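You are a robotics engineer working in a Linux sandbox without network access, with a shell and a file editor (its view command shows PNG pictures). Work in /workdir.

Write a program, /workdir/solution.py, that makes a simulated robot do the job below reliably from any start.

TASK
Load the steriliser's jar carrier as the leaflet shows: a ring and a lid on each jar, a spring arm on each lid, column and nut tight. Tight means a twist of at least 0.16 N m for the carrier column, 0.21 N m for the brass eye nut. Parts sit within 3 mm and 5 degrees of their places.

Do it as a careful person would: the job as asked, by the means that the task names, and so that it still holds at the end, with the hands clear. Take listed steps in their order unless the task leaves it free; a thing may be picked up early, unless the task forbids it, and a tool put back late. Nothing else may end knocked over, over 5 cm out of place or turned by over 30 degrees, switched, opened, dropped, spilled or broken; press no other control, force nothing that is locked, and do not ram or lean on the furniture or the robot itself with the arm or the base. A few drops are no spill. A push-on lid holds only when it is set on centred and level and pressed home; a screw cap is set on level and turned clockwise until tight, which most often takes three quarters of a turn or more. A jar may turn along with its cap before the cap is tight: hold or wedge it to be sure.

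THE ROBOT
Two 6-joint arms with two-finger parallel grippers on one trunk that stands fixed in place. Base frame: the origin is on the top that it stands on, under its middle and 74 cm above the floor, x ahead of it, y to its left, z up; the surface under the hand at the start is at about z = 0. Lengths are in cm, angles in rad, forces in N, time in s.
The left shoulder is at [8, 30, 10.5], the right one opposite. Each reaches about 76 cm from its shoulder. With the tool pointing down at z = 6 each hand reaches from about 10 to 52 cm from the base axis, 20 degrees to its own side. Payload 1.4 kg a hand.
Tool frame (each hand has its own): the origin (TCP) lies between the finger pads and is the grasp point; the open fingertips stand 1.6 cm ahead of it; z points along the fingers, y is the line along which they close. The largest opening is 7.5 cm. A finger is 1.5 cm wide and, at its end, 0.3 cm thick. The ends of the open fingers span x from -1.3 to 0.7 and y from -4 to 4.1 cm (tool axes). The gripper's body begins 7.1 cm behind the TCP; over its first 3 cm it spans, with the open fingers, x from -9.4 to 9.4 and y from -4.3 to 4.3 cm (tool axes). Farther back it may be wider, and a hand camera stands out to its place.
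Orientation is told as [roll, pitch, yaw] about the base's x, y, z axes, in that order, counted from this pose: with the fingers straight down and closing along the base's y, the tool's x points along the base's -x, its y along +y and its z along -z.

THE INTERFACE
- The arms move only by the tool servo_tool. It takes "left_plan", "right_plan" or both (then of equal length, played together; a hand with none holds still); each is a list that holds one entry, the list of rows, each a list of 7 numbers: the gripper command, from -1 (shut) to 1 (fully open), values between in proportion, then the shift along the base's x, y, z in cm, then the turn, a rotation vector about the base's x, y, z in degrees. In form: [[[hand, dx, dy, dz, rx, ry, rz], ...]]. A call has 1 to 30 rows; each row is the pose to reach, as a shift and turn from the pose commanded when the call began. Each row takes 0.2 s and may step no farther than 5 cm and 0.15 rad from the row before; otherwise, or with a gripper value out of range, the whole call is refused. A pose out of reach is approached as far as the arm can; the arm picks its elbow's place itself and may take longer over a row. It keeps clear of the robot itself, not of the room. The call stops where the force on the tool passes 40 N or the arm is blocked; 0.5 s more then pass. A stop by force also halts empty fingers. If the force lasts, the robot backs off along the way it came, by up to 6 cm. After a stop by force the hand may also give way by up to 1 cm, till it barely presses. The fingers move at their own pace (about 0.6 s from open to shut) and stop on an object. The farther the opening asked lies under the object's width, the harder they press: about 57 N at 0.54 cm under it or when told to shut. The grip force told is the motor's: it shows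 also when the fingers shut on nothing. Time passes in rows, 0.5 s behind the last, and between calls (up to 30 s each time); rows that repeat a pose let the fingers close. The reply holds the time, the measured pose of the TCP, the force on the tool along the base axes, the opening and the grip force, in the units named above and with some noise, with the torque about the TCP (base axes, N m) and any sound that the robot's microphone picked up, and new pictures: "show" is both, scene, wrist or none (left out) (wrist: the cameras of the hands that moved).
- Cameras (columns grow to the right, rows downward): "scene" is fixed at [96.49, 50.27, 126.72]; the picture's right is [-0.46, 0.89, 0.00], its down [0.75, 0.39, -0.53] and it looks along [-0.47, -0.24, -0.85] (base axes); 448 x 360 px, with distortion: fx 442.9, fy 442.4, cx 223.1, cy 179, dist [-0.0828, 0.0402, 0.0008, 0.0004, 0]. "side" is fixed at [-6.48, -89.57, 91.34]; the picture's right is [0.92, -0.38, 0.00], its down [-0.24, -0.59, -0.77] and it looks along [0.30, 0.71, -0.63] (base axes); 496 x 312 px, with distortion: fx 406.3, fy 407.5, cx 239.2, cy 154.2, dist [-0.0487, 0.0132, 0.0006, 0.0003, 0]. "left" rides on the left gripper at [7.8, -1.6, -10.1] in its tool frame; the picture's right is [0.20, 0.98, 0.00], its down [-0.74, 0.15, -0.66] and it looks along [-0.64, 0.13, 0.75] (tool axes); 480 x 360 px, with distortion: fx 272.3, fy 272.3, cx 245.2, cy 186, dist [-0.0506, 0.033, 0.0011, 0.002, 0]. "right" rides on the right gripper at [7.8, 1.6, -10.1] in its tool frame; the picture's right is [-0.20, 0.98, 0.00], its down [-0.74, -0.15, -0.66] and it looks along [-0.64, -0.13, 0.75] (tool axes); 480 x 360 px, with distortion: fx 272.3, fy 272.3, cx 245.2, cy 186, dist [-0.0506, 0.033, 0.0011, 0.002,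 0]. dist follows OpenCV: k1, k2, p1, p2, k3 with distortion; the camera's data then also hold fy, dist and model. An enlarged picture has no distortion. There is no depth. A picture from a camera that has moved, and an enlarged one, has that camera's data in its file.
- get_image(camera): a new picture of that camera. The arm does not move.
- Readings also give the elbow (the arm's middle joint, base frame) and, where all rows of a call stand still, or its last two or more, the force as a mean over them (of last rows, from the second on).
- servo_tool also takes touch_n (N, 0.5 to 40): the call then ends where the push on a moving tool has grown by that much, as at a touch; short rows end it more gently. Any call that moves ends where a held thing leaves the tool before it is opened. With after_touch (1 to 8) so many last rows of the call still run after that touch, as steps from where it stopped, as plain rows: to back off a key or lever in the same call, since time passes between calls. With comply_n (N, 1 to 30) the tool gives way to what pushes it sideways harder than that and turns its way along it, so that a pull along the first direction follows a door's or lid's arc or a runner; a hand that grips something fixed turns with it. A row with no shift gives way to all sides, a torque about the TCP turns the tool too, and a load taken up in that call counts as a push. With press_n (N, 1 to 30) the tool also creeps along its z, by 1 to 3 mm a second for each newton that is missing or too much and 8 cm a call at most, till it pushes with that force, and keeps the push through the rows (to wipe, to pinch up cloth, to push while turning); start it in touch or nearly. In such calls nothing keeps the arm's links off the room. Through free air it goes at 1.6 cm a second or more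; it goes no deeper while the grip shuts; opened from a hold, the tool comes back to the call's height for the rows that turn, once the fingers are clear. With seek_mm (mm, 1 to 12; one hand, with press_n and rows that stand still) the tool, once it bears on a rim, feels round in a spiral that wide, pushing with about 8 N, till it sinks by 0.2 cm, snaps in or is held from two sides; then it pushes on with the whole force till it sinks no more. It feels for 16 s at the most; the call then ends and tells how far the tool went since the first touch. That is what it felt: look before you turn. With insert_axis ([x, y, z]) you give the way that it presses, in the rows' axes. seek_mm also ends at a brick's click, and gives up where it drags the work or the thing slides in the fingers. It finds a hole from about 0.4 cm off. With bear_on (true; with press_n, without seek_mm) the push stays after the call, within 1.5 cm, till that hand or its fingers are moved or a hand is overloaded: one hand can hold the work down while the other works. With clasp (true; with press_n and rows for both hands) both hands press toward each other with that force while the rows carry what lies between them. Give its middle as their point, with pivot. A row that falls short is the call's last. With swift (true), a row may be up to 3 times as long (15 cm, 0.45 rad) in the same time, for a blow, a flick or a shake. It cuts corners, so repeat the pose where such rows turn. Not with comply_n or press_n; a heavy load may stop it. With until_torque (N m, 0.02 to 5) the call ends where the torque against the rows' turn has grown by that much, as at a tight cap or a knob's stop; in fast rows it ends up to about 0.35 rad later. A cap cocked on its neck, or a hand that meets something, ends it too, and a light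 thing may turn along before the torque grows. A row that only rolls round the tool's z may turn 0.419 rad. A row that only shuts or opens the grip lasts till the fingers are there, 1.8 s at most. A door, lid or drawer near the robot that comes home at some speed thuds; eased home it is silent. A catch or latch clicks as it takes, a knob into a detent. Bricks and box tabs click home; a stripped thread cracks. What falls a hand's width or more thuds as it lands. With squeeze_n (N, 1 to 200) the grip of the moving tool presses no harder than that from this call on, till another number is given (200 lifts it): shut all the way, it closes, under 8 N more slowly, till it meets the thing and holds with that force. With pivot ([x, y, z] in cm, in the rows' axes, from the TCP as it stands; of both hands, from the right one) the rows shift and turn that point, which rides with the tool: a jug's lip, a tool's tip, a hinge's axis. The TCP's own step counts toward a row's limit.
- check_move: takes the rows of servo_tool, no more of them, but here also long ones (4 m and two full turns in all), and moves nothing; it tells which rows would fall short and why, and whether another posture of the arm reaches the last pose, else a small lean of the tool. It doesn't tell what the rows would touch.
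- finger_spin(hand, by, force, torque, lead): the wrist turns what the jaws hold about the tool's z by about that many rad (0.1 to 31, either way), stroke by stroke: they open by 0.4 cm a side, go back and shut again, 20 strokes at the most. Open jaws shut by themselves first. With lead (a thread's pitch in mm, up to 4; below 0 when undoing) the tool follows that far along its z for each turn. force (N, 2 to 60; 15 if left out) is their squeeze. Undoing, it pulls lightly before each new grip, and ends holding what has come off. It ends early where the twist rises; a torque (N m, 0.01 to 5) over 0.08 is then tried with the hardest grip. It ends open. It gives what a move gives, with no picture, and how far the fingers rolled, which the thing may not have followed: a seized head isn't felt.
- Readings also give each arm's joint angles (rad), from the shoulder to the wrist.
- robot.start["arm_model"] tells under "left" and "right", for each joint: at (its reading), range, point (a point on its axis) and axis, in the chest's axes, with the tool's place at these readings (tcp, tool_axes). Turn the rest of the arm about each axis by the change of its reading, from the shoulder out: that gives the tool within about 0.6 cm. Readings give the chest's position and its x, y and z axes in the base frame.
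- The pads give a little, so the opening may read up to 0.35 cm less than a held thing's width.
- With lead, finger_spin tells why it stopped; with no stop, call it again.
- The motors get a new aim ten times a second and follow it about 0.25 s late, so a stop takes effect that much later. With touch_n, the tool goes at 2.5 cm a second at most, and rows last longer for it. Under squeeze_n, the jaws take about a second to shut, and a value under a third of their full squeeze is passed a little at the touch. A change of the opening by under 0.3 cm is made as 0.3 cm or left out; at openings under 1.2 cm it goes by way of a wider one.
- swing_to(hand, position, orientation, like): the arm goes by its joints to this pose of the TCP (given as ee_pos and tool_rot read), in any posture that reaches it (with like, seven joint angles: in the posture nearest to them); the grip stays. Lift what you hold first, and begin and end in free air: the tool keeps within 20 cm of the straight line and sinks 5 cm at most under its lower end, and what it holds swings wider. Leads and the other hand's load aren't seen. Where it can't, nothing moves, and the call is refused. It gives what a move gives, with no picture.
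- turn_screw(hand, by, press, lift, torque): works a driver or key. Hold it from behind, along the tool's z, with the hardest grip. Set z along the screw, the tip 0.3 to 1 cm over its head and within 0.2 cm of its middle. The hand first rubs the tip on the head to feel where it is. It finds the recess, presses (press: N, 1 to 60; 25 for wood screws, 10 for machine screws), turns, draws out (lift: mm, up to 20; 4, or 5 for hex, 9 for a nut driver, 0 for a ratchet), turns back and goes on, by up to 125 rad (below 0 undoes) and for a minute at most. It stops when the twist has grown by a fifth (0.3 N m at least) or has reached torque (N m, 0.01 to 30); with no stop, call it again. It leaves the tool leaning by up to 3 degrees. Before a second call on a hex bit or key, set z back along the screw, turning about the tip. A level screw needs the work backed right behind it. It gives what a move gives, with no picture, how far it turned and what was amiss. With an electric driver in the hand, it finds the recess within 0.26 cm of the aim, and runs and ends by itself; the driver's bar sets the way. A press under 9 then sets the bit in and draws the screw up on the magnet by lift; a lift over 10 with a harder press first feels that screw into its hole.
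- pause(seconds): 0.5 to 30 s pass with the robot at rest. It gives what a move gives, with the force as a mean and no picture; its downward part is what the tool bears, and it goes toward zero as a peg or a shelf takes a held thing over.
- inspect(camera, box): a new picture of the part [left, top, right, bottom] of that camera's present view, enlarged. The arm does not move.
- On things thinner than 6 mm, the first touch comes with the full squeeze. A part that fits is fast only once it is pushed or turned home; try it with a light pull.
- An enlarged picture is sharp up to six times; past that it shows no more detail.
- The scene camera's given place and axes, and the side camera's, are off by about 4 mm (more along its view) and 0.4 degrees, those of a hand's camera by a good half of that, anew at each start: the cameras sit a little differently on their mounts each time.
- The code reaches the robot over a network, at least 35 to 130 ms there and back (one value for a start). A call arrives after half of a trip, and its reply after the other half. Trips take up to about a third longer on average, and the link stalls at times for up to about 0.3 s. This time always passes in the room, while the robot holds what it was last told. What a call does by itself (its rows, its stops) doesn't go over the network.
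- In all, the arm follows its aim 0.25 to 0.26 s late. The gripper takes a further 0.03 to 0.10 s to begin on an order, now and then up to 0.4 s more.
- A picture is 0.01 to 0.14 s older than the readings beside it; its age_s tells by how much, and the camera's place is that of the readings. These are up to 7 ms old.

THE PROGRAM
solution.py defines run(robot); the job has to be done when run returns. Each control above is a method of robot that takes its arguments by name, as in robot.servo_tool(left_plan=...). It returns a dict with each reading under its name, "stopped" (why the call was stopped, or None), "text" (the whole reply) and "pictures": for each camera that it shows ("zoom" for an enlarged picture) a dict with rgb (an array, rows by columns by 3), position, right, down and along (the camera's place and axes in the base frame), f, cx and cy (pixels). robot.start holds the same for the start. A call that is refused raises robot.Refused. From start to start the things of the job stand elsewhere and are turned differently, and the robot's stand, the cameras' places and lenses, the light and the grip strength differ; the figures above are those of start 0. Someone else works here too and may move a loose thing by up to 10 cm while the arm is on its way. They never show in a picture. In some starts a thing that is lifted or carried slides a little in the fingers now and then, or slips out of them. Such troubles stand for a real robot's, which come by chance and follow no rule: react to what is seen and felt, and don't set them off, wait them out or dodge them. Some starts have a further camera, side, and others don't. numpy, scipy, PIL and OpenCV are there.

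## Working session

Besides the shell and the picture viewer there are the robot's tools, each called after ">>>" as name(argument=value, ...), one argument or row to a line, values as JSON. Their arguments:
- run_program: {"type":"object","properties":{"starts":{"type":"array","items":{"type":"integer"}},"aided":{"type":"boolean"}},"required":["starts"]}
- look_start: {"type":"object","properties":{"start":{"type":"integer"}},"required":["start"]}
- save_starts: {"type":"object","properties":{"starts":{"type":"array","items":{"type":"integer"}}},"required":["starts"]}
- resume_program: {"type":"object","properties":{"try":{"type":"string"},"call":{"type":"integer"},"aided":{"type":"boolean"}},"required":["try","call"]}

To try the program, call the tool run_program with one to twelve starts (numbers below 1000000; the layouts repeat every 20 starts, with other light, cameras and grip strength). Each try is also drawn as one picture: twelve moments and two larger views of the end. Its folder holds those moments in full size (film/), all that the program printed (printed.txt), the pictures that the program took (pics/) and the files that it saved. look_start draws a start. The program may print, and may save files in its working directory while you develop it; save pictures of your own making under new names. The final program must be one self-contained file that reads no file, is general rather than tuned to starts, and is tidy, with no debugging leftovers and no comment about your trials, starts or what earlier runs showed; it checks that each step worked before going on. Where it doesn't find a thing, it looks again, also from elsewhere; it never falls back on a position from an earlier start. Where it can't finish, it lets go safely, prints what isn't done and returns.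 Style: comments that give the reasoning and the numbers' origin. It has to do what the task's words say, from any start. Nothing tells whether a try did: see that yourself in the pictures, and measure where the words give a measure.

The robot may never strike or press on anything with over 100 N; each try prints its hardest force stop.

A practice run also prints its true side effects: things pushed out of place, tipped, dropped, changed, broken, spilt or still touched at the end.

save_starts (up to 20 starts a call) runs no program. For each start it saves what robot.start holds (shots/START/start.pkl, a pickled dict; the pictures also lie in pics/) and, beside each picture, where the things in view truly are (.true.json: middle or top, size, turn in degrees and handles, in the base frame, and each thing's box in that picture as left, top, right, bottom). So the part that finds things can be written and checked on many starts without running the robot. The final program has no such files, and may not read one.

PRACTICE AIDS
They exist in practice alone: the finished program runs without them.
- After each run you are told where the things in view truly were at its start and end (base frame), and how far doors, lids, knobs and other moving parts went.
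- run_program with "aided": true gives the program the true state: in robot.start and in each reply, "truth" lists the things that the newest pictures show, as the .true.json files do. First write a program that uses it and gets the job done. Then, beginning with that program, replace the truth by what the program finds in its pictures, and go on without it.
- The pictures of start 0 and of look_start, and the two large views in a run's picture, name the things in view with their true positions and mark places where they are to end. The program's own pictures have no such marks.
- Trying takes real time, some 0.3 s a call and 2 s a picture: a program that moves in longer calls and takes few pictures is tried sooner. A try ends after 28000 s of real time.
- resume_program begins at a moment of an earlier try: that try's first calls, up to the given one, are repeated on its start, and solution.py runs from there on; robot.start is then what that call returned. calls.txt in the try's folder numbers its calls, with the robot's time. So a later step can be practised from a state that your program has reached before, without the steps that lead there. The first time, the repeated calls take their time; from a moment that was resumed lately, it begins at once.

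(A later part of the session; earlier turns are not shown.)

```bash
cd /workdir; mkdir -p dev v; cat > dev/mont.py <<'E'
import cv2, numpy as np, sys
def mont(ims, cols, scale=1.0, labels=None):
    ims=[cv2.resize(i,None,fx=scale,fy=scale,interpolation=cv2.INTER_CUBIC if scale>1 else cv2.INTER_AREA) if scale!=1 else i.copy() for i in ims]
    h=max(i.shape[0] for i in ims); w=max(i.shape[1] for i in ims)
    rows=(len(ims)+cols-1)//cols
    out=np.zeros((rows*h,cols*w,3),np.uint8)
    for k,i in enumerate(ims):
        if labels: cv2.putText(i,str(labels[k]),(4,16),cv2.FONT_HERSHEY_SIMPLEX,0.5,(0,255,255),1,cv2.LINE_AA)
        out[(k//cols)*h:(k//cols)*h+i.shape[0],(k%cols)*w:(k%cols)*w+i.shape[1]]=i
    return out
if __name__=='__main__':
    out,cols,scale=sys.argv[1],int(sys.argv[2]),float(sys.argv[3])
    fs=sys.argv[4:]
    cv2.imwrite(out,mont([cv2.imread(f) for f in fs],cols,scale,[f.split('/')[-1][:-4] for f in fs]))
E
python3 - <<'E'
import sys; sys.path.insert(0,'dev')
from mont import *
for b in range(2):
    r=range(b*10,b*10+10)
    cv2.imwrite(f'v/sc{b}.png',mont([cv2.imread(f'shots/{i}/pics/000_scene.png') for i in r],4,1.0,list(r)))
E
python3 - <<'E'
import json
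for i in range(20):
    t=json.load(open(f'/workdir/shots/{i}/pics/000_scene.true.json'))['things']
    print('---',i,len(t))
    for x in sorted(t,key=lambda x:x['name']):
        print('  ',x['name'][:22].ljust(22),x['centre'],x['size'],'yaw',x['yaw'],'tilt',x['tilt'],x['foot_top_z'])
E
```

```text
--- 0 16
   brass eye nut          [36.6, -21.4, 2.2] [2.9, 2.8, 4.4] yaw 161.0 tilt 90 [0.8, 3.6]
   carrier column         [17.7, 32.4, 1.4] [2.9, 2.9, 10.6] yaw 100.0 tilt 90 [0.0, 2.9]
   four-armed lid spring  [40.3, 40.0, 2.5] [14.9, 14.9, 1.4] yaw -45.0 tilt 0 [1.8, 3.2]
   glass jar lid          [35.7, -15.6, 1.5] [5.4, 5.4, 1.3] yaw -90.0 tilt 0 [0.8, 2.1]
   glass jar lid          [50.5, -25.0, 1.2] [5.4, 5.4, 1.3] yaw -89.0 tilt 12 [0.0, 2.4]
   glass jar lid          [46.4, -1.7, 1.5] [5.4, 5.4, 1.3] yaw 88.0 tilt 0 [0.8, 2.1]
   glass jar lid          [49.6, -11.2, 1.4] [5.4, 5.4, 1.3] yaw -107.0 tilt 16 [-0.2, 2.9]
   round carrier base     [27.9, 13.1, 1.0] [20.0, 20.0, 2.0] yaw 77.0 tilt 0 [0.0, 2.0]
   rubber jar ring        [26.7, -6.1, 1.8] [5.6, 5.6, 0.3] yaw -90.0 tilt 0 [1.6, 1.9]
   rubber jar ring        [26.7, -15.6, 1.8] [5.6, 5.6, 0.3] yaw -90.0 tilt 0 [1.6, 1.9]
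   rubber jar ring        [26.6, -25.1, 1.8] [5.6, 5.6, 0.3] yaw -90.0 tilt 0 [1.6, 1.9]
   rubber jar ring        [35.7, -6.1, 1.8] [5.6, 5.6, 0.3] yaw -90.0 tilt 0 [1.6, 1.9]
   small cherry jar       [20.1, 56.4, 3.9] [5.4, 5.4, 7.0] yaw -41.0 tilt 11 [-0.2, 8.1]
   small cherry jar       [17.1, 42.7, 3.5] [5.4, 5.4, 7.0] yaw 117.0 tilt 0 [0.0, 7.0]
   small cherry jar       [35.8, 55.5, 4.3] [5.4, 5.4, 7.0] yaw -90.0 tilt 0 [0.8, 7.8]
   small cherry jar       [48.8, 56.9, 4.3] [5.4, 5.4, 7.0] yaw -153.0 tilt 0 [0.8, 7.8]
--- 1 16
   brass eye nut          [45.0, -18.6, 2.2] [2.9, 2.8, 4.4] yaw 40.0 tilt 90 [0.8, 3.6]
   carrier column         [19.7, 41.8, 1.4] [2.9, 2.9, 10.6] yaw 169.0 tilt 90 [0.0, 2.9]
   four-armed lid spring  [40.4, 40.0, 1.4] [14.9, 14.9, 1.4] yaw -93.0 tilt 5 [0.0, 2.9]
   glass jar lid          [36.0, -5.0, 1.5] [5.4, 5.4, 1.3] yaw -90.0 tilt 0 [0.8, 2.1]
   glass jar lid          [37.4, -16.6, 1.5] [5.4, 5.4, 1.3] yaw 30.0 tilt 0 [0.8, 2.1]
   glass jar lid          [46.4, 3.6, 1.5] [5.4, 5.4, 1.3] yaw -71.0 tilt 0 [0.8, 2.1]
   glass jar lid          [45.0, -5.0, 1.5] [5.4, 5.4, 1.3] yaw -90.0 tilt 0 [0.8, 2.1]
   round carrier base     [31.7, 24.0, 1.0] [20.0, 20.0, 2.0] yaw -72.0 tilt 0 [0.0, 2.0]
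   rubber jar ring        [27.1, 4.6, 1.8] [5.6, 5.6, 0.3] yaw -90.0 tilt 0 [1.6, 1.9]
   rubber jar ring        [27.0, -4.9, 1.8] [5.6, 5.6, 0.3] yaw -90.0 tilt 0 [1.6, 1.9]
   rubber jar ring        [27.0, -14.4, 1.8] [5.6, 5.6, 0.3] yaw -90.0 tilt 0 [1.6, 1.9]
   rubber jar ring        [36.1, 4.5, 1.8] [5.6, 5.6, 0.3] yaw -90.0 tilt 0 [1.6, 1.9]
   small cherry jar       [26.8, 65.5, 4.3] [5.4, 5.4, 7.0] yaw -90.0 tilt 0 [0.8, 7.8]
   small cherry jar       [18.3, 51.8, 3.5] [5.4, 5.4, 7.0] yaw -35.0 tilt 0 [0.0, 7.0]
   small cherry jar       [34.2, 57.1, 4.3] [5.4, 5.4, 7.0] yaw -74.0 tilt 0 [0.8, 7.8]
   small cherry jar       [51.2, 53.1, 3.9] [5.4, 5.4, 7.0] yaw 109.0 tilt 12 [-0.2, 8.1]
--- 2 16
   brass eye nut          [61.3, -7.9, 1.4] [2.9, 2.8, 4.4] yaw -106.0 tilt 90 [0.0, 2.8]
   carrier column         [24.4, 38.0, 2.3] [2.9, 2.9, 10.6] yaw 86.0 tilt 81 [-0.5, 5.0]
   four-armed lid spring  [42.5, 40.3, 1.5] [14.9, 14.9, 1.4] yaw 88.0 tilt 0 [0.8, 2.2]
   glass jar lid          [35.8, -10.5, 1.5] [5.4, 5.4, 1.3] yaw -90.0 tilt 0 [0.8, 2.1]
   glass jar lid          [36.8, -26.3, 1.2] [5.4, 5.4, 1.3] yaw 70.0 tilt 12 [-0.2, 2.5]
   glass jar lid          [44.8, -1.0, 1.5] [5.4, 5.4, 1.3] yaw -90.0 tilt 0 [0.8, 2.1]
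   glass jar lid          [44.8, -10.5, 1.5] [5.4, 5.4, 1.3] yaw -90.0 tilt 0 [0.8, 2.1]
   round carrier base     [36.0, 18.6, 1.0] [20.0, 20.0, 2.0] yaw -170.0 tilt 0 [0.0, 2.0]
   rubber jar ring        [26.8, -1.0, 1.8] [5.6, 5.6, 0.3] yaw -90.0 tilt 0 [1.6, 1.9]
   rubber jar ring        [26.8, -10.5, 1.8] [5.6, 5.6, 0.3] yaw -90.0 tilt 0 [1.6, 1.9]
   rubber jar ring        [26.8, -20.0, 1.8] [5.6, 5.6, 0.3] yaw -90.0 tilt 0 [1.6, 1.9]
   rubber jar ring        [35.8, -1.0, 1.8] [5.6, 5.6, 0.3] yaw -90.0 tilt 0 [1.6, 1.9]
   small cherry jar       [27.8, 58.0, 4.3] [5.4, 5.4, 7.0] yaw -85.0 tilt 0 [0.8, 7.8]
   small cherry jar       [25.9, 42.5, 4.3] [5.4, 5.4, 7.0] yaw 98.0 tilt 0 [0.8, 7.8]
   small cherry jar       [34.9, 59.7, 4.3] [5.4, 5.4, 7.0] yaw -85.0 tilt 0 [0.8, 7.8]
   small cherry jar       [50.0, 62.5, 4.0] [5.4, 5.4, 7.0] yaw 126.0 tilt 13 [-0.3, 8.2]
--- 3 16
   brass eye nut          [27.4, -7.5, 2.2] [2.9, 2.8, 4.4] yaw -172.0 tilt 90 [0.8, 3.6]
   carrier column         [14.0, 41.3, 1.4] [2.9, 2.9, 10.6] yaw 154.0 tilt 90 [0.0, 2.9]
   four-armed lid spring  [35.3, 34.6, 1.5] [14.9, 14.9, 1.4] yaw 159.0 tilt 0 [0.8, 2.2]
   glass jar lid          [34.1, -9.8, 1.5] [5.4, 5.4, 1.3] yaw 112.0 tilt 0 [0.8, 2.1]
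   glass jar lid          [34.3, -23.4, 1.5] [5.4, 5.4, 1.3] yaw 46.0 tilt 0 [0.8, 2.1]
   glass jar lid          [41.3, 3.4, 1.3] [5.4, 5.4, 1.3] yaw 79.0 tilt 16 [-0.1, 2.8]
   glass jar lid          [42.6, -12.1, 1.5] [5.4, 5.4, 1.3] yaw 23.0 tilt 0 [0.8, 2.1]
   round carrier base     [27.8, 20.0, 1.0] [20.0, 20.0, 2.0] yaw -90.0 tilt 0 [0.0, 2.0]
   rubber jar ring        [21.6, -1.5, 1.8] [5.6, 5.6, 0.3] yaw -92.0 tilt 0 [1.6, 1.9]
   rubber jar ring        [21.3, -11.0, 1.8] [5.6, 5.6, 0.3] yaw -92.0 tilt 0 [1.6, 1.9]
   rubber jar ring        [21.1, -20.5, 1.8] [5.6, 5.6, 0.3] yaw -92.0 tilt 0 [1.6, 1.9]
   rubber jar ring        [30.6, -1.7, 1.8] [5.6, 5.6, 0.3] yaw -92.0 tilt 0 [1.6, 1.9]
   small cherry jar       [3.2, 52.7, 3.5] [5.4, 5.4, 7.0] yaw -161.0 tilt 0 [0.0, 7.0]
   small cherry jar       [13.7, 52.4, 3.5] [5.4, 5.4, 7.0] yaw -3.0 tilt 0 [0.0, 7.0]
   small cherry jar       [30.8, 60.5, 4.3] [5.4, 5.4, 7.0] yaw -90.0 tilt 0 [0.8, 7.8]
   small cherry jar       [42.0, 60.9, 4.3] [5.4, 5.4, 7.0] yaw -76.0 tilt 0 [0.8, 7.8]
--- 4 16
   brass eye nut          [40.6, -13.0, 2.2] [2.9, 2.8, 4.4] yaw 52.0 tilt 90 [0.8, 3.6]
   carrier column         [14.6, 56.9, 1.5] [2.9, 2.9, 10.6] yaw -139.0 tilt 100 [-1.4, 4.4]
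   four-armed lid spring  [36.7, 51.1, 1.5] [14.9, 14.9, 1.4] yaw -16.0 tilt 0 [0.8, 2.2]
   glass jar lid          [30.8, -1.4, 1.5] [5.4, 5.4, 1.3] yaw 27.0 tilt 0 [0.8, 2.1]
   glass jar lid          [31.1, -11.2, 1.5] [5.4, 5.4, 1.3] yaw -112.0 tilt 0 [0.8, 2.1]
   glass jar lid          [40.4, 12.6, 1.5] [5.4, 5.4, 1.3] yaw 81.0 tilt 0 [0.8, 2.1]
   glass jar lid          [44.0, 0.5, 1.5] [5.4, 5.4, 1.3] yaw 29.0 tilt 0 [0.8, 2.1]
   round carrier base     [30.9, 32.6, 1.0] [20.0, 20.0, 2.0] yaw -7.0 tilt 0 [0.0, 2.0]
   rubber jar ring        [20.9, 8.9, 1.8] [5.6, 5.6, 0.3] yaw -85.0 tilt 0 [1.6, 1.9]
   rubber jar ring        [21.8, -0.6, 1.8] [5.6, 5.6, 0.3] yaw -85.0 tilt 0 [1.6, 1.9]
   rubber jar ring        [22.6, -10.0, 1.8] [5.6, 5.6, 0.3] yaw -85.0 tilt 0 [1.6, 1.9]
   rubber jar ring        [29.9, 9.7, 1.8] [5.6, 5.6, 0.3] yaw -85.0 tilt 0 [1.6, 1.9]
   small cherry jar       [9.9, 64.4, 3.5] [5.4, 5.4, 7.0] yaw -107.0 tilt 0 [0.0, 7.0]
   small cherry jar       [22.6, 60.8, 4.3] [5.4, 5.4, 7.0] yaw 77.0 tilt 0 [0.8, 7.8]
   small cherry jar       [32.7, 68.3, 4.3] [5.4, 5.4, 7.0] yaw 5.0 tilt 0 [0.8, 7.8]
   small cherry jar       [44.1, 70.5, 4.3] [5.4, 5.4, 7.0] yaw 18.0 tilt 0 [0.8, 7.8]
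--- 5 16
   brass eye nut          [38.2, -3.6, 2.2] [2.9, 2.8, 4.4] yaw 24.0 tilt 90 [0.8, 3.6]
   carrier column         [12.8, 49.5, 1.4] [2.9, 2.9, 10.6] yaw 91.0 tilt 90 [0.0, 2.9]
   four-armed lid spring  [33.6, 46.5, 1.5] [14.9, 14.9, 1.4] yaw 75.0 tilt 0 [0.8, 2.2]
   glass jar lid          [28.7, 1.3, 1.5] [5.4, 5.4, 1.3] yaw -180.0 tilt 0 [0.8, 2.1]
   glass jar lid          [34.2, -10.4, 1.5] [5.4, 5.4, 1.3] yaw 144.0 tilt 0 [0.8, 2.1]
   glass jar lid          [39.7, 12.4, 1.5] [5.4, 5.4, 1.3] yaw -91.0 tilt 0 [0.8, 2.1]
   glass jar lid          [45.3, -3.9, 1.2] [5.4, 5.4, 1.3] yaw 73.0 tilt 12 [-0.1, 2.5]
   round carrier base     [27.5, 29.6, 1.0] [20.0, 20.0, 2.0] yaw -89.0 tilt 0 [0.0, 2.0]
   rubber jar ring        [21.7, 12.7, 1.8] [5.6, 5.6, 0.3] yaw -91.0 tilt 0 [1.6, 1.9]
   rubber jar ring        [21.5, 3.2, 1.8] [5.6, 5.6, 0.3] yaw -91.0 tilt 0 [1.6, 1.9]
   rubber jar ring        [21.4, -6.3, 1.8] [5.6, 5.6, 0.3] yaw -91.0 tilt 0 [1.6, 1.9]
   rubber jar ring        [30.7, 12.5, 1.8] [5.6, 5.6, 0.3] yaw -91.0 tilt 0 [1.6, 1.9]
   small cherry jar       [1.1, 64.2, 3.5] [5.4, 5.4, 7.0] yaw -106.0 tilt 0 [0.0, 7.0]
   small cherry jar       [12.6, 62.6, 3.5] [5.4, 5.4, 7.0] yaw 12.0 tilt 0 [0.0, 7.0]
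   small cherry jar       [30.8, 70.5, 4.3] [5.4, 5.4, 7.0] yaw -90.0 tilt 0 [0.8, 7.8]
   small cherry jar       [39.8, 70.5, 4.3] [5.4, 5.4, 7.0] yaw -90.0 tilt 0 [0.8, 7.8]
--- 6 16
   brass eye nut          [45.2, -33.2, 1.4] [2.9, 2.8, 4.4] yaw -99.0 tilt 90 [-0.4, 3.1]
   carrier column         [21.2, 31.8, 1.4] [2.9, 2.9, 10.6] yaw 126.0 tilt 90 [0.0, 2.9]
   four-armed lid spring  [37.4, 29.3, 1.4] [14.9, 14.9, 1.4] yaw 104.0 tilt 6 [-0.2, 3.0]
   glass jar lid          [35.9, -15.2, 1.5] [5.4, 5.4, 1.3] yaw -127.0 tilt 0 [0.8, 2.1]
   glass jar lid          [36.5, -30.2, 1.5] [5.4, 5.4, 1.3] yaw -85.0 tilt 0 [0.8, 2.1]
   glass jar lid          [47.5, -9.7, 1.5] [5.4, 5.4, 1.3] yaw -92.0 tilt 0 [0.8, 2.1]
   glass jar lid          [45.5, -16.4, 1.5] [5.4, 5.4, 1.3] yaw -89.0 tilt 0 [0.8, 2.1]
   round carrier base     [32.6, 12.2, 1.0] [20.0, 20.0, 2.0] yaw -92.0 tilt 0 [0.0, 2.0]
   rubber jar ring        [27.4, -7.2, 1.8] [5.6, 5.6, 0.3] yaw -89.0 tilt 0 [1.6, 1.9]
   rubber jar ring        [27.5, -16.7, 1.8] [5.6, 5.6, 0.3] yaw -89.0 tilt 0 [1.6, 1.9]
   rubber jar ring        [27.7, -26.2, 1.8] [5.6, 5.6, 0.3] yaw -89.0 tilt 0 [1.6, 1.9]
   rubber jar ring        [36.4, -7.1, 1.8] [5.6, 5.6, 0.3] yaw -89.0 tilt 0 [1.6, 1.9]
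   small cherry jar       [28.4, 53.8, 4.3] [5.4, 5.4, 7.0] yaw -169.0 tilt 0 [0.8, 7.8]
   small cherry jar       [21.3, 44.9, 3.9] [5.4, 5.4, 7.0] yaw 3.0 tilt 12 [-0.1, 7.9]
   small cherry jar       [39.7, 48.8, 4.3] [5.4, 5.4, 7.0] yaw 14.0 tilt 0 [0.8, 7.8]
   small cherry jar       [47.8, 54.5, 4.3] [5.4, 5.4, 7.0] yaw -176.0 tilt 0 [0.8, 7.8]
--- 7 16
   brass eye nut          [45.6, -20.8, 1.4] [2.9, 2.8, 4.4] yaw -150.0 tilt 90 [0.0, 2.8]
   carrier column         [21.6, 43.9, 1.9] [2.9, 2.9, 10.6] yaw 120.0 tilt 95 [-0.5, 4.3]
   four-armed lid spring  [39.2, 42.8, 1.8] [14.9, 14.9, 1.4] yaw -3.0 tilt 7 [0.1, 3.5]
   glass jar lid          [36.8, -3.8, 1.5] [5.4, 5.4, 1.3] yaw 79.0 tilt 0 [0.8, 2.1]
   glass jar lid          [35.8, -15.0, 1.5] [5.4, 5.4, 1.3] yaw -90.0 tilt 0 [0.8, 2.1]
   glass jar lid          [44.8, 4.0, 1.5] [5.4, 5.4, 1.3] yaw -90.0 tilt 0 [0.8, 2.1]
   glass jar lid          [49.8, -8.0, 1.3] [5.4, 5.4, 1.3] yaw -55.0 tilt 15 [-0.3, 2.9]
   round carrier base     [25.5, 21.5, 1.0] [20.0, 20.0, 2.0] yaw 179.0 tilt 0 [0.0, 2.0]
   rubber jar ring        [26.8, 4.0, 1.8] [5.6, 5.6, 0.3] yaw -90.0 tilt 0 [1.6, 1.9]
   rubber jar ring        [26.8, -5.5, 1.8] [5.6, 5.6, 0.3] yaw -90.0 tilt 0 [1.6, 1.9]
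   rubber jar ring        [26.8, -15.0, 1.8] [5.6, 5.6, 0.3] yaw -90.0 tilt 0 [1.6, 1.9]
   rubber jar ring        [35.8, 4.0, 1.8] [5.6, 5.6, 0.3] yaw -90.0 tilt 0 [1.6, 1.9]
   small cherry jar       [10.1, 67.3, 3.5] [5.4, 5.4, 7.0] yaw 81.0 tilt 0 [0.0, 7.0]
   small cherry jar       [25.4, 55.9, 4.3] [5.4, 5.4, 7.0] yaw 118.0 tilt 0 [0.8, 7.8]
   small cherry jar       [36.5, 64.8, 4.3] [5.4, 5.4, 7.0] yaw -90.0 tilt 0 [0.8, 7.8]
   small cherry jar       [47.4, 57.1, 4.3] [5.4, 5.4, 7.0] yaw -162.0 tilt 0 [0.8, 7.8]
--- 8 16
   brass eye nut          [42.6, -11.9, 2.2] [2.9, 2.8, 4.4] yaw 155.0 tilt 90 [0.8, 3.6]
   carrier column         [18.5, 53.8, 1.4] [2.9, 2.9, 10.6] yaw -135.0 tilt 90 [0.0, 2.9]
   four-armed lid spring  [40.8, 46.1, 1.5] [14.9, 14.9, 1.4] yaw 70.0 tilt 0 [0.8, 2.2]
   glass jar lid          [35.3, -3.5, 1.5] [5.4, 5.4, 1.3] yaw 11.0 tilt 0 [0.8, 2.1]
   glass jar lid          [40.8, -18.7, 1.5] [5.4, 5.4, 1.3] yaw -172.0 tilt 0 [0.8, 2.1]
   glass jar lid          [47.4, 6.3, 1.5] [5.4, 5.4, 1.3] yaw -2.0 tilt 0 [0.8, 2.1]
   glass jar lid          [44.8, -5.5, 1.5] [5.4, 5.4, 1.3] yaw -90.0 tilt 0 [0.8, 2.1]
   round carrier base     [29.8, 23.0, 1.0] [20.0, 20.0, 2.0] yaw 8.0 tilt 0 [0.0, 2.0]
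   rubber jar ring        [26.8, 4.0, 1.8] [5.6, 5.6, 0.3] yaw -90.0 tilt 0 [1.6, 1.9]
   rubber jar ring        [26.8, -5.5, 1.8] [5.6, 5.6, 0.3] yaw -90.0 tilt 0 [1.6, 1.9]
   rubber jar ring        [26.8, -15.0, 1.8] [5.6, 5.6, 0.3] yaw -90.0 tilt 0 [1.6, 1.9]
   rubber jar ring        [35.8, 4.0, 1.8] [5.6, 5.6, 0.3] yaw -90.0 tilt 0 [1.6, 1.9]
   small cherry jar       [14.9, 69.0, 3.5] [5.4, 5.4, 7.0] yaw 68.0 tilt 0 [0.0, 7.0]
   small cherry jar       [23.8, 42.3, 4.3] [5.4, 5.4, 7.0] yaw -116.0 tilt 0 [0.8, 7.8]
   small cherry jar       [35.8, 65.5, 4.3] [5.4, 5.4, 7.0] yaw -90.0 tilt 0 [0.8, 7.8]
   small cherry jar       [47.3, 67.9, 4.3] [5.4, 5.4, 7.0] yaw 167.0 tilt 0 [0.8, 7.8]
--- 9 16
   brass eye nut          [45.3, -33.6, 1.4] [2.9, 2.8, 4.4] yaw 98.0 tilt 90 [-0.5, 3.3]
   carrier column         [25.2, 40.7, 2.0] [2.9, 2.9, 10.6] yaw 109.0 tilt 90 [0.1, 4.0]
   four-armed lid spring  [40.3, 40.0, 2.5] [14.9, 14.9, 1.4] yaw -45.0 tilt 0 [1.8, 3.2]
   glass jar lid          [36.6, -15.7, 1.5] [5.4, 5.4, 1.3] yaw -91.0 tilt 0 [0.8, 2.1]
   glass jar lid          [38.9, -23.6, 1.5] [5.4, 5.4, 1.3] yaw 13.0 tilt 0 [0.8, 2.1]
   glass jar lid          [45.9, -6.4, 1.5] [5.4, 5.4, 1.3] yaw -91.0 tilt 0 [0.8, 2.1]
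   glass jar lid          [44.2, -15.4, 1.5] [5.4, 5.4, 1.3] yaw 99.0 tilt 0 [0.8, 2.1]
   round carrier base     [28.1, 14.2, 1.0] [20.0, 20.0, 2.0] yaw 167.0 tilt 0 [0.0, 2.0]
   rubber jar ring        [27.9, -6.0, 1.8] [5.6, 5.6, 0.3] yaw -91.0 tilt 0 [1.6, 1.9]
   rubber jar ring        [27.6, -15.5, 1.8] [5.6, 5.6, 0.3] yaw -91.0 tilt 0 [1.6, 1.9]
   rubber jar ring        [27.4, -25.0, 1.8] [5.6, 5.6, 0.3] yaw -91.0 tilt 0 [1.6, 1.9]
   rubber jar ring        [36.9, -6.2, 1.8] [5.6, 5.6, 0.3] yaw -91.0 tilt 0 [1.6, 1.9]
   small cherry jar       [24.9, 55.8, 4.3] [5.4, 5.4, 7.0] yaw 4.0 tilt 0 [0.8, 7.8]
   small cherry jar       [17.3, 33.1, 3.5] [5.4, 5.4, 7.0] yaw 140.0 tilt 0 [0.0, 7.0]
   small cherry jar       [35.8, 55.5, 4.3] [5.4, 5.4, 7.0] yaw -90.0 tilt 0 [0.8, 7.8]
   small cherry jar       [44.8, 55.5, 4.3] [5.4, 5.4, 7.0] yaw -90.0 tilt 0 [0.8, 7.8]
--- 10 16
   brass eye nut          [41.8, -18.0, 2.2] [2.9, 2.8, 4.4] yaw 99.0 tilt 90 [0.8, 3.6]
   carrier column         [8.2, 47.5, 1.4] [2.9, 2.9, 10.6] yaw 177.0 tilt 90 [0.0, 2.9]
   four-armed lid spring  [35.3, 40.6, 1.5] [14.9, 14.9, 1.4] yaw 52.0 tilt 7 [-0.5, 3.4]
   glass jar lid          [30.0, -6.3, 1.5] [5.4, 5.4, 1.3] yaw -94.0 tilt 0 [0.8, 2.1]
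   glass jar lid          [29.0, -19.2, 1.5] [5.4, 5.4, 1.3] yaw 147.0 tilt 0 [0.8, 2.1]
   glass jar lid          [39.6, 2.5, 1.5] [5.4, 5.4, 1.3] yaw -94.0 tilt 0 [0.8, 2.1]
   glass jar lid          [40.8, -10.6, 1.5] [5.4, 5.4, 1.3] yaw 0.0 tilt 0 [0.8, 2.1]
   round carrier base     [25.8, 24.6, 1.0] [20.0, 20.0, 2.0] yaw -95.0 tilt 0 [0.0, 2.0]
   rubber jar ring        [21.7, 3.8, 1.8] [5.6, 5.6, 0.3] yaw -94.0 tilt 0 [1.6, 1.9]
   rubber jar ring        [21.0, -5.7, 1.8] [5.6, 5.6, 0.3] yaw -94.0 tilt 0 [1.6, 1.9]
   rubber jar ring        [20.4, -15.2, 1.8] [5.6, 5.6, 0.3] yaw -94.0 tilt 0 [1.6, 1.9]
   rubber jar ring        [30.7, 3.1, 1.8] [5.6, 5.6, 0.3] yaw -94.0 tilt 0 [1.6, 1.9]
   small cherry jar       [19.2, 65.9, 4.3] [5.4, 5.4, 7.0] yaw 12.0 tilt 0 [0.8, 7.8]
   small cherry jar       [21.8, 56.5, 4.3] [5.4, 5.4, 7.0] yaw -90.0 tilt 0 [0.8, 7.8]
   small cherry jar       [27.5, 64.6, 4.3] [5.4, 5.4, 7.0] yaw 130.0 tilt 0 [0.8, 7.8]
   small cherry jar       [39.8, 65.5, 4.3] [5.4, 5.4, 7.0] yaw -90.0 tilt 0 [0.8, 7.8]
--- 11 16
   brass eye nut          [50.5, -27.9, 1.4] [2.9, 2.8, 4.4] yaw -4.0 tilt 90 [0.0, 2.8]
   carrier column         [26.5, 32.2, 2.2] [2.9, 2.9, 10.6] yaw 110.0 tilt 90 [0.8, 3.7]
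   four-armed lid spring  [41.0, 35.5, 2.1] [14.9, 14.9, 1.4] yaw -96.0 tilt 8 [0.0, 4.1]
   glass jar lid          [35.8, -15.5, 1.5] [5.4, 5.4, 1.3] yaw -90.0 tilt 0 [0.8, 2.1]
   glass jar lid          [41.6, -26.1, 1.5] [5.4, 5.4, 1.3] yaw -137.0 tilt 0 [0.8, 2.1]
   glass jar lid          [44.8, -6.0, 1.5] [5.4, 5.4, 1.3] yaw -90.0 tilt 0 [0.8, 2.1]
   glass jar lid          [47.3, -14.2, 1.5] [5.4, 5.4, 1.3] yaw 28.0 tilt 0 [0.8, 2.1]
   round carrier base     [27.2, 13.9, 1.0] [20.0, 20.0, 2.0] yaw -177.0 tilt 0 [0.0, 2.0]
   rubber jar ring        [26.8, -6.0, 1.8] [5.6, 5.6, 0.3] yaw -90.0 tilt 0 [1.6, 1.9]
   rubber jar ring        [26.8, -15.5, 1.8] [5.6, 5.6, 0.3] yaw -90.0 tilt 0 [1.6, 1.9]
   rubber jar ring        [26.8, -25.0, 1.8] [5.6, 5.6, 0.3] yaw -90.0 tilt 0 [1.6, 1.9]
   rubber jar ring        [35.8, -6.0, 1.8] [5.6, 5.6, 0.3] yaw -90.0 tilt 0 [1.6, 1.9]
   small cherry jar       [23.8, 48.8, 4.3] [5.4, 5.4, 7.0] yaw -122.0 tilt 0 [0.8, 7.8]
   small cherry jar       [17.6, 32.1, 3.5] [5.4, 5.4, 7.0] yaw -98.0 tilt 0 [0.0, 7.0]
   small cherry jar       [39.4, 56.3, 4.3] [5.4, 5.4, 7.0] yaw 159.0 tilt 0 [0.8, 7.8]
   small cherry jar       [48.3, 56.3, 4.3] [5.4, 5.4, 7.0] yaw 46.0 tilt 0 [0.8, 7.8]
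--- 12 16
   brass eye nut          [47.3, -30.2, 2.2] [2.9, 2.8, 4.4] yaw -46.0 tilt 90 [0.4, 3.9]
   carrier column         [23.2, 32.5, 2.1] [2.9, 2.9, 10.6] yaw 74.0 tilt 83 [-0.5, 4.7]
   four-armed lid spring  [39.1, 35.6, 1.5] [14.9, 14.9, 1.4] yaw -50.0 tilt 0 [0.8, 2.2]
   glass jar lid          [35.8, -15.5, 1.5] [5.4, 5.4, 1.3] yaw -90.0 tilt 0 [0.8, 2.1]
   glass jar lid          [35.3, -28.2, 1.5] [5.4, 5.4, 1.3] yaw -139.0 tilt 0 [0.8, 2.1]
   glass jar lid          [45.8, -3.9, 1.5] [5.4, 5.4, 1.3] yaw 79.0 tilt 0 [0.8, 2.1]
   glass jar lid          [46.8, -18.5, 1.5] [5.4, 5.4, 1.3] yaw 127.0 tilt 0 [0.8, 2.1]
   round carrier base     [33.2, 11.3, 1.0] [20.0, 20.0, 2.0] yaw -87.0 tilt 0 [0.0, 2.0]
   rubber jar ring        [26.8, -6.0, 1.8] [5.6, 5.6, 0.3] yaw -90.0 tilt 0 [1.6, 1.9]
   rubber jar ring        [26.8, -15.5, 1.8] [5.6, 5.6, 0.3] yaw -90.0 tilt 0 [1.6, 1.9]
   rubber jar ring        [26.8, -25.0, 1.8] [5.6, 5.6, 0.3] yaw -90.0 tilt 0 [1.6, 1.9]
   rubber jar ring        [35.8, -6.0, 1.8] [5.6, 5.6, 0.3] yaw -90.0 tilt 0 [1.6, 1.9]
   small cherry jar       [27.8, 56.1, 4.3] [5.4, 5.4, 7.0] yaw -91.0 tilt 0 [0.8, 7.8]
   small cherry jar       [18.1, 42.3, 3.5] [5.4, 5.4, 7.0] yaw -173.0 tilt 0 [0.0, 7.0]
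   small cherry jar       [36.8, 56.0, 4.3] [5.4, 5.4, 7.0] yaw -91.0 tilt 0 [0.8, 7.8]
   small cherry jar       [47.1, 61.4, 4.1] [5.4, 5.4, 7.0] yaw -99.0 tilt 18 [-0.2, 8.3]
--- 13 16
   brass eye nut          [34.7, -26.2, 2.2] [2.9, 2.8, 4.4] yaw -53.0 tilt 90 [0.4, 3.9]
   carrier column         [18.7, 40.1, 1.4] [2.9, 2.9, 10.6] yaw -135.0 tilt 90 [0.0, 2.9]
   four-armed lid spring  [39.7, 36.3, 1.5] [14.9, 14.9, 1.4] yaw 3.0 tilt 0 [0.8, 2.2]
   glass jar lid          [36.9, -18.1, 1.5] [5.4, 5.4, 1.3] yaw 6.0 tilt 0 [0.8, 2.1]
   glass jar lid          [48.6, -10.0, 1.5] [5.4, 5.4, 1.3] yaw -25.0 tilt 0 [0.8, 2.1]
   glass jar lid          [44.7, -0.2, 1.5] [5.4, 5.4, 1.3] yaw -93.0 tilt 0 [0.8, 2.1]
   glass jar lid          [50.7, -21.0, 1.2] [5.4, 5.4, 1.3] yaw 1.0 tilt 12 [0.0, 2.4]
   round carrier base     [32.5, 19.8, 1.0] [20.0, 20.0, 2.0] yaw -101.0 tilt 0 [0.0, 2.0]
   rubber jar ring        [27.6, -1.7, 1.8] [5.6, 5.6, 0.3] yaw -92.0 tilt 0 [1.6, 1.9]
   rubber jar ring        [27.3, -11.2, 1.8] [5.6, 5.6, 0.3] yaw -92.0 tilt 0 [1.6, 1.9]
   rubber jar ring        [26.9, -20.7, 1.8] [5.6, 5.6, 0.3] yaw -92.0 tilt 0 [1.6, 1.9]
   rubber jar ring        [36.6, -2.0, 1.8] [5.6, 5.6, 0.3] yaw -92.0 tilt 0 [1.6, 1.9]
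   small cherry jar       [7.5, 46.2, 3.5] [5.4, 5.4, 7.0] yaw -117.0 tilt 0 [0.0, 7.0]
   small cherry jar       [27.5, 38.1, 4.3] [5.4, 5.4, 7.0] yaw -97.0 tilt 0 [0.8, 7.8]
   small cherry jar       [35.3, 51.2, 4.3] [5.4, 5.4, 7.0] yaw 7.0 tilt 0 [0.8, 7.8]
   small cherry jar       [35.9, 60.4, 4.3] [5.4, 5.4, 7.0] yaw -81.0 tilt 0 [0.8, 7.8]
--- 14 16
   brass eye nut          [23.0, 14.8, 1.4] [2.9, 2.8, 4.4] yaw -5.0 tilt 90 [0.0, 2.8]
   carrier column         [7.1, 47.6, 1.3] [2.9, 2.9, 10.6] yaw 163.0 tilt 92 [-0.9, 3.5]
   four-armed lid spring  [31.8, 45.4, 1.4] [14.9, 14.9, 1.4] yaw 3.0 tilt 6 [0.0, 2.9]
   glass jar lid          [25.2, 0.1, 1.5] [5.4, 5.4, 1.3] yaw -95.0 tilt 0 [0.8, 2.1]
   glass jar lid          [26.6, -11.2, 1.5] [5.4, 5.4, 1.3] yaw -129.0 tilt 0 [0.8, 2.1]
   glass jar lid          [34.3, 14.6, 1.3] [5.4, 5.4, 1.3] yaw -73.0 tilt 14 [-0.2, 2.8]
   glass jar lid          [38.9, -12.3, 1.2] [5.4, 5.4, 1.3] yaw -146.0 tilt 12 [-0.2, 2.6]
   round carrier base     [22.8, 30.0, 1.0] [20.0, 20.0, 2.0] yaw -90.0 tilt 0 [0.0, 2.0]
   rubber jar ring        [17.1, 10.3, 1.8] [5.6, 5.6, 0.3] yaw -95.0 tilt 0 [1.6, 1.9]
   rubber jar ring        [16.3, 0.9, 1.8] [5.6, 5.6, 0.3] yaw -95.0 tilt 0 [1.6, 1.9]
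   rubber jar ring        [15.4, -8.6, 1.8] [5.6, 5.6, 0.3] yaw -95.0 tilt 0 [1.6, 1.9]
   rubber jar ring        [26.1, 9.5, 1.8] [5.6, 5.6, 0.3] yaw -95.0 tilt 0 [1.6, 1.9]
   small cherry jar       [14.0, 71.0, 4.3] [5.4, 5.4, 7.0] yaw 129.0 tilt 0 [0.8, 7.8]
   small cherry jar       [12.4, 57.6, 4.3] [5.4, 5.4, 7.0] yaw 17.0 tilt 0 [0.8, 7.8]
   small cherry jar       [25.8, 70.5, 4.3] [5.4, 5.4, 7.0] yaw -90.0 tilt 0 [0.8, 7.8]
   small cherry jar       [34.8, 70.5, 4.3] [5.4, 5.4, 7.0] yaw -90.0 tilt 0 [0.8, 7.8]
--- 15 16
   brass eye nut          [47.5, -22.1, 2.2] [2.9, 2.8, 4.4] yaw 54.0 tilt 90 [0.8, 3.6]
   carrier column         [19.2, 34.0, 1.4] [2.9, 2.9, 10.6] yaw -126.0 tilt 90 [0.0, 2.9]
   four-armed lid spring  [40.8, 34.1, 1.5] [14.9, 14.9, 1.4] yaw -25.0 tilt 0 [0.8, 2.2]
   glass jar lid          [35.3, -12.2, 1.5] [5.4, 5.4, 1.3] yaw 14.0 tilt 0 [0.8, 2.1]
   glass jar lid          [38.9, -27.6, 1.5] [5.4, 5.4, 1.3] yaw 155.0 tilt 0 [0.8, 2.1]
   glass jar lid          [44.3, 0.5, 1.5] [5.4, 5.4, 1.3] yaw -124.0 tilt 0 [0.8, 2.1]
   glass jar lid          [44.9, -13.9, 1.5] [5.4, 5.4, 1.3] yaw -89.0 tilt 0 [0.8, 2.1]
   round carrier base     [21.3, 12.6, 1.0] [20.0, 20.0, 2.0] yaw -92.0 tilt 0 [0.0, 2.0]
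   rubber jar ring        [26.6, -4.9, 1.8] [5.6, 5.6, 0.3] yaw -89.0 tilt 0 [1.6, 1.9]
   rubber jar ring        [26.9, -14.4, 1.8] [5.6, 5.6, 0.3] yaw -89.0 tilt 0 [1.6, 1.9]
   rubber jar ring        [27.1, -23.9, 1.8] [5.6, 5.6, 0.3] yaw -89.0 tilt 0 [1.6, 1.9]
   rubber jar ring        [35.6, -4.7, 1.8] [5.6, 5.6, 0.3] yaw -89.0 tilt 0 [1.6, 1.9]
   small cherry jar       [4.9, 44.1, 3.5] [5.4, 5.4, 7.0] yaw 153.0 tilt 0 [0.0, 7.0]
   small cherry jar       [17.1, 42.4, 3.5] [5.4, 5.4, 7.0] yaw -63.0 tilt 0 [0.0, 7.0]
   small cherry jar       [30.6, 57.0, 4.3] [5.4, 5.4, 7.0] yaw 173.0 tilt 0 [0.8, 7.8]
   small cherry jar       [48.0, 52.6, 4.3] [5.4, 5.4, 7.0] yaw 11.0 tilt 0 [0.8, 7.8]
--- 16 16
   brass eye nut          [54.9, -17.9, 1.1] [2.9, 2.8, 4.4] yaw -130.0 tilt 113 [-1.3, 3.5]
   carrier column         [15.9, 52.9, 1.4] [2.9, 2.9, 10.6] yaw -40.0 tilt 90 [0.0, 2.9]
   four-armed lid spring  [38.0, 52.1, 1.5] [14.9, 14.9, 1.4] yaw 93.0 tilt 0 [0.8, 2.2]
   glass jar lid          [35.7, -4.4, 1.5] [5.4, 5.4, 1.3] yaw -91.0 tilt 0 [0.8, 2.1]
   glass jar lid          [39.5, -12.3, 1.5] [5.4, 5.4, 1.3] yaw 174.0 tilt 0 [0.8, 2.1]
   glass jar lid          [44.9, 4.9, 1.5] [5.4, 5.4, 1.3] yaw -91.0 tilt 0 [0.8, 2.1]
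   glass jar lid          [48.6, -7.2, 1.5] [5.4, 5.4, 1.3] yaw 134.0 tilt 0 [0.8, 2.1]
   round carrier base     [31.1, 23.6, 1.0] [20.0, 20.0, 2.0] yaw -100.0 tilt 0 [0.0, 2.0]
   rubber jar ring        [26.9, 5.3, 1.8] [5.6, 5.6, 0.3] yaw -91.0 tilt 0 [1.6, 1.9]
   rubber jar ring        [26.7, -4.2, 1.8] [5.6, 5.6, 0.3] yaw -91.0 tilt 0 [1.6, 1.9]
   rubber jar ring        [26.6, -13.7, 1.8] [5.6, 5.6, 0.3] yaw -91.0 tilt 0 [1.6, 1.9]
   rubber jar ring        [35.9, 5.1, 1.8] [5.6, 5.6, 0.3] yaw -91.0 tilt 0 [1.6, 1.9]
   small cherry jar       [20.2, 63.5, 3.9] [5.4, 5.4, 7.0] yaw 22.0 tilt 10 [-0.2, 7.9]
   small cherry jar       [21.7, 42.8, 4.1] [5.4, 5.4, 7.0] yaw -20.0 tilt 16 [-0.2, 8.4]
   small cherry jar       [32.4, 67.0, 4.3] [5.4, 5.4, 7.0] yaw 90.0 tilt 0 [0.8, 7.8]
   small cherry jar       [48.5, 66.8, 4.3] [5.4, 5.4, 7.0] yaw -51.0 tilt 0 [0.8, 7.8]
--- 17 16
   brass eye nut          [33.1, 11.9, 1.4] [2.9, 2.8, 4.4] yaw 94.0 tilt 90 [-0.2, 3.0]
   carrier column         [9.1, 48.2, 1.4] [2.9, 2.9, 10.6] yaw 129.0 tilt 90 [0.0, 2.9]
   four-armed lid spring  [40.3, 50.0, 2.5] [14.9, 14.9, 1.4] yaw -45.0 tilt 0 [1.8, 3.2]
   glass jar lid          [34.9, -7.4, 1.5] [5.4, 5.4, 1.3] yaw -93.0 tilt 0 [0.8, 2.1]
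   glass jar lid          [34.6, -19.7, 1.5] [5.4, 5.4, 1.3] yaw -139.0 tilt 0 [0.8, 2.1]
   glass jar lid          [46.5, 3.5, 1.5] [5.4, 5.4, 1.3] yaw -3.0 tilt 0 [0.8, 2.1]
   glass jar lid          [41.6, -7.6, 1.5] [5.4, 5.4, 1.3] yaw -3.0 tilt 0 [0.8, 2.1]
   round carrier base     [34.7, 24.9, 1.0] [20.0, 20.0, 2.0] yaw -17.0 tilt 0 [0.0, 2.0]
   rubber jar ring        [26.5, 2.6, 1.8] [5.6, 5.6, 0.3] yaw -93.0 tilt 0 [1.6, 1.9]
   rubber jar ring        [25.9, -6.9, 1.8] [5.6, 5.6, 0.3] yaw -93.0 tilt 0 [1.6, 1.9]
   rubber jar ring        [25.4, -16.3, 1.8] [5.6, 5.6, 0.3] yaw -93.0 tilt 0 [1.6, 1.9]
   rubber jar ring        [35.5, 2.1, 1.8] [5.6, 5.6, 0.3] yaw -93.0 tilt 0 [1.6, 1.9]
   small cherry jar       [16.4, 69.6, 3.5] [5.4, 5.4, 7.0] yaw -63.0 tilt 0 [0.0, 7.0]
   small cherry jar       [20.3, 45.8, 3.9] [5.4, 5.4, 7.0] yaw 55.0 tilt 12 [-0.3, 8.1]
   small cherry jar       [35.8, 65.5, 4.3] [5.4, 5.4, 7.0] yaw -90.0 tilt 0 [0.8, 7.8]
   small cherry jar       [46.3, 69.4, 4.3] [5.4, 5.4, 7.0] yaw 111.0 tilt 0 [0.8, 7.8]
--- 18 16
   brass eye nut          [43.8, -20.8, 1.4] [2.9, 2.8, 4.4] yaw -154.0 tilt 90 [0.0, 2.8]
   carrier column         [15.3, 41.7, 1.4] [2.9, 2.9, 10.6] yaw 150.0 tilt 90 [0.0, 2.9]
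   four-armed lid spring  [34.2, 42.5, 1.5] [14.9, 14.9, 1.4] yaw -16.0 tilt 0 [0.8, 2.2]
   glass jar lid          [35.8, -5.5, 1.5] [5.4, 5.4, 1.3] yaw -90.0 tilt 0 [0.8, 2.1]
   glass jar lid          [35.8, -15.0, 1.5] [5.4, 5.4, 1.3] yaw -90.0 tilt 0 [0.8, 2.1]
   glass jar lid          [45.9, 2.1, 1.5] [5.4, 5.4, 1.3] yaw -35.0 tilt 0 [0.8, 2.1]
   glass jar lid          [45.5, -8.2, 1.5] [5.4, 5.4, 1.3] yaw -156.0 tilt 0 [0.8, 2.1]
   round carrier base     [31.9, 23.4, 1.0] [20.0, 20.0, 2.0] yaw -94.0 tilt 0 [0.0, 2.0]
   rubber jar ring        [26.8, 4.0, 1.8] [5.6, 5.6, 0.3] yaw -90.0 tilt 0 [1.6, 1.9]
   rubber jar ring        [26.8, -5.5, 1.8] [5.6, 5.6, 0.3] yaw -90.0 tilt 0 [1.6, 1.9]
   rubber jar ring        [26.8, -15.0, 1.8] [5.6, 5.6, 0.3] yaw -90.0 tilt 0 [1.6, 1.9]
   rubber jar ring        [35.8, 4.0, 1.8] [5.6, 5.6, 0.3] yaw -90.0 tilt 0 [1.6, 1.9]
   small cherry jar       [27.1, 67.0, 4.3] [5.4, 5.4, 7.0] yaw -15.0 tilt 0 [0.8, 7.8]
   small cherry jar       [24.2, 56.6, 4.3] [5.4, 5.4, 7.0] yaw -157.0 tilt 0 [0.8, 7.8]
   small cherry jar       [37.1, 66.8, 4.3] [5.4, 5.4, 7.0] yaw -78.0 tilt 0 [0.8, 7.8]
   small cherry jar       [51.5, 59.9, 3.9] [5.4, 5.4, 7.0] yaw -99.0 tilt 11 [-0.1, 7.9]
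--- 19 16
   brass eye nut          [43.1, -18.4, 2.2] [2.9, 2.8, 4.4] yaw 175.0 tilt 90 [0.8, 3.6]
   carrier column         [13.4, 47.5, 1.3] [2.9, 2.9, 10.6] yaw -168.0 tilt 92 [-0.3, 2.9]
   four-armed lid spring  [34.8, 49.3, 2.5] [14.9, 14.9, 1.4] yaw -46.0 tilt 0 [1.8, 3.2]
   glass jar lid          [31.1, -6.6, 1.5] [5.4, 5.4, 1.3] yaw -94.0 tilt 0 [0.8, 2.1]
   glass jar lid          [33.4, -18.3, 1.5] [5.4, 5.4, 1.3] yaw -129.0 tilt 0 [0.8, 2.1]
   glass jar lid          [40.1, 5.7, 1.5] [5.4, 5.4, 1.3] yaw 171.0 tilt 0 [0.8, 2.1]
   glass jar lid          [42.3, -3.2, 1.5] [5.4, 5.4, 1.3] yaw 15.0 tilt 0 [0.8, 2.1]
   round carrier base     [25.5, 24.7, 1.0] [20.0, 20.0, 2.0] yaw 165.0 tilt 0 [0.0, 2.0]
   rubber jar ring        [22.8, 3.5, 1.8] [5.6, 5.6, 0.3] yaw -94.0 tilt 0 [1.6, 1.9]
   rubber jar ring        [22.1, -6.0, 1.8] [5.6, 5.6, 0.3] yaw -94.0 tilt 0 [1.6, 1.9]
   rubber jar ring        [21.5, -15.4, 1.8] [5.6, 5.6, 0.3] yaw -94.0 tilt 0 [1.6, 1.9]
   rubber jar ring        [31.8, 2.9, 1.8] [5.6, 5.6, 0.3] yaw -94.0 tilt 0 [1.6, 1.9]
   small cherry jar       [23.4, 65.4, 4.3] [5.4, 5.4, 7.0] yaw 4.0 tilt 0 [0.8, 7.8]
   small cherry jar       [14.6, 57.3, 3.9] [5.4, 5.4, 7.0] yaw -117.0 tilt 11 [-0.2, 8.0]
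   small cherry jar       [30.6, 64.9, 4.3] [5.4, 5.4, 7.0] yaw -91.0 tilt 0 [0.8, 7.8]
   small cherry jar       [38.8, 65.9, 4.3] [5.4, 5.4, 7.0] yaw -47.0 tilt 0 [0.8, 7.8]
```

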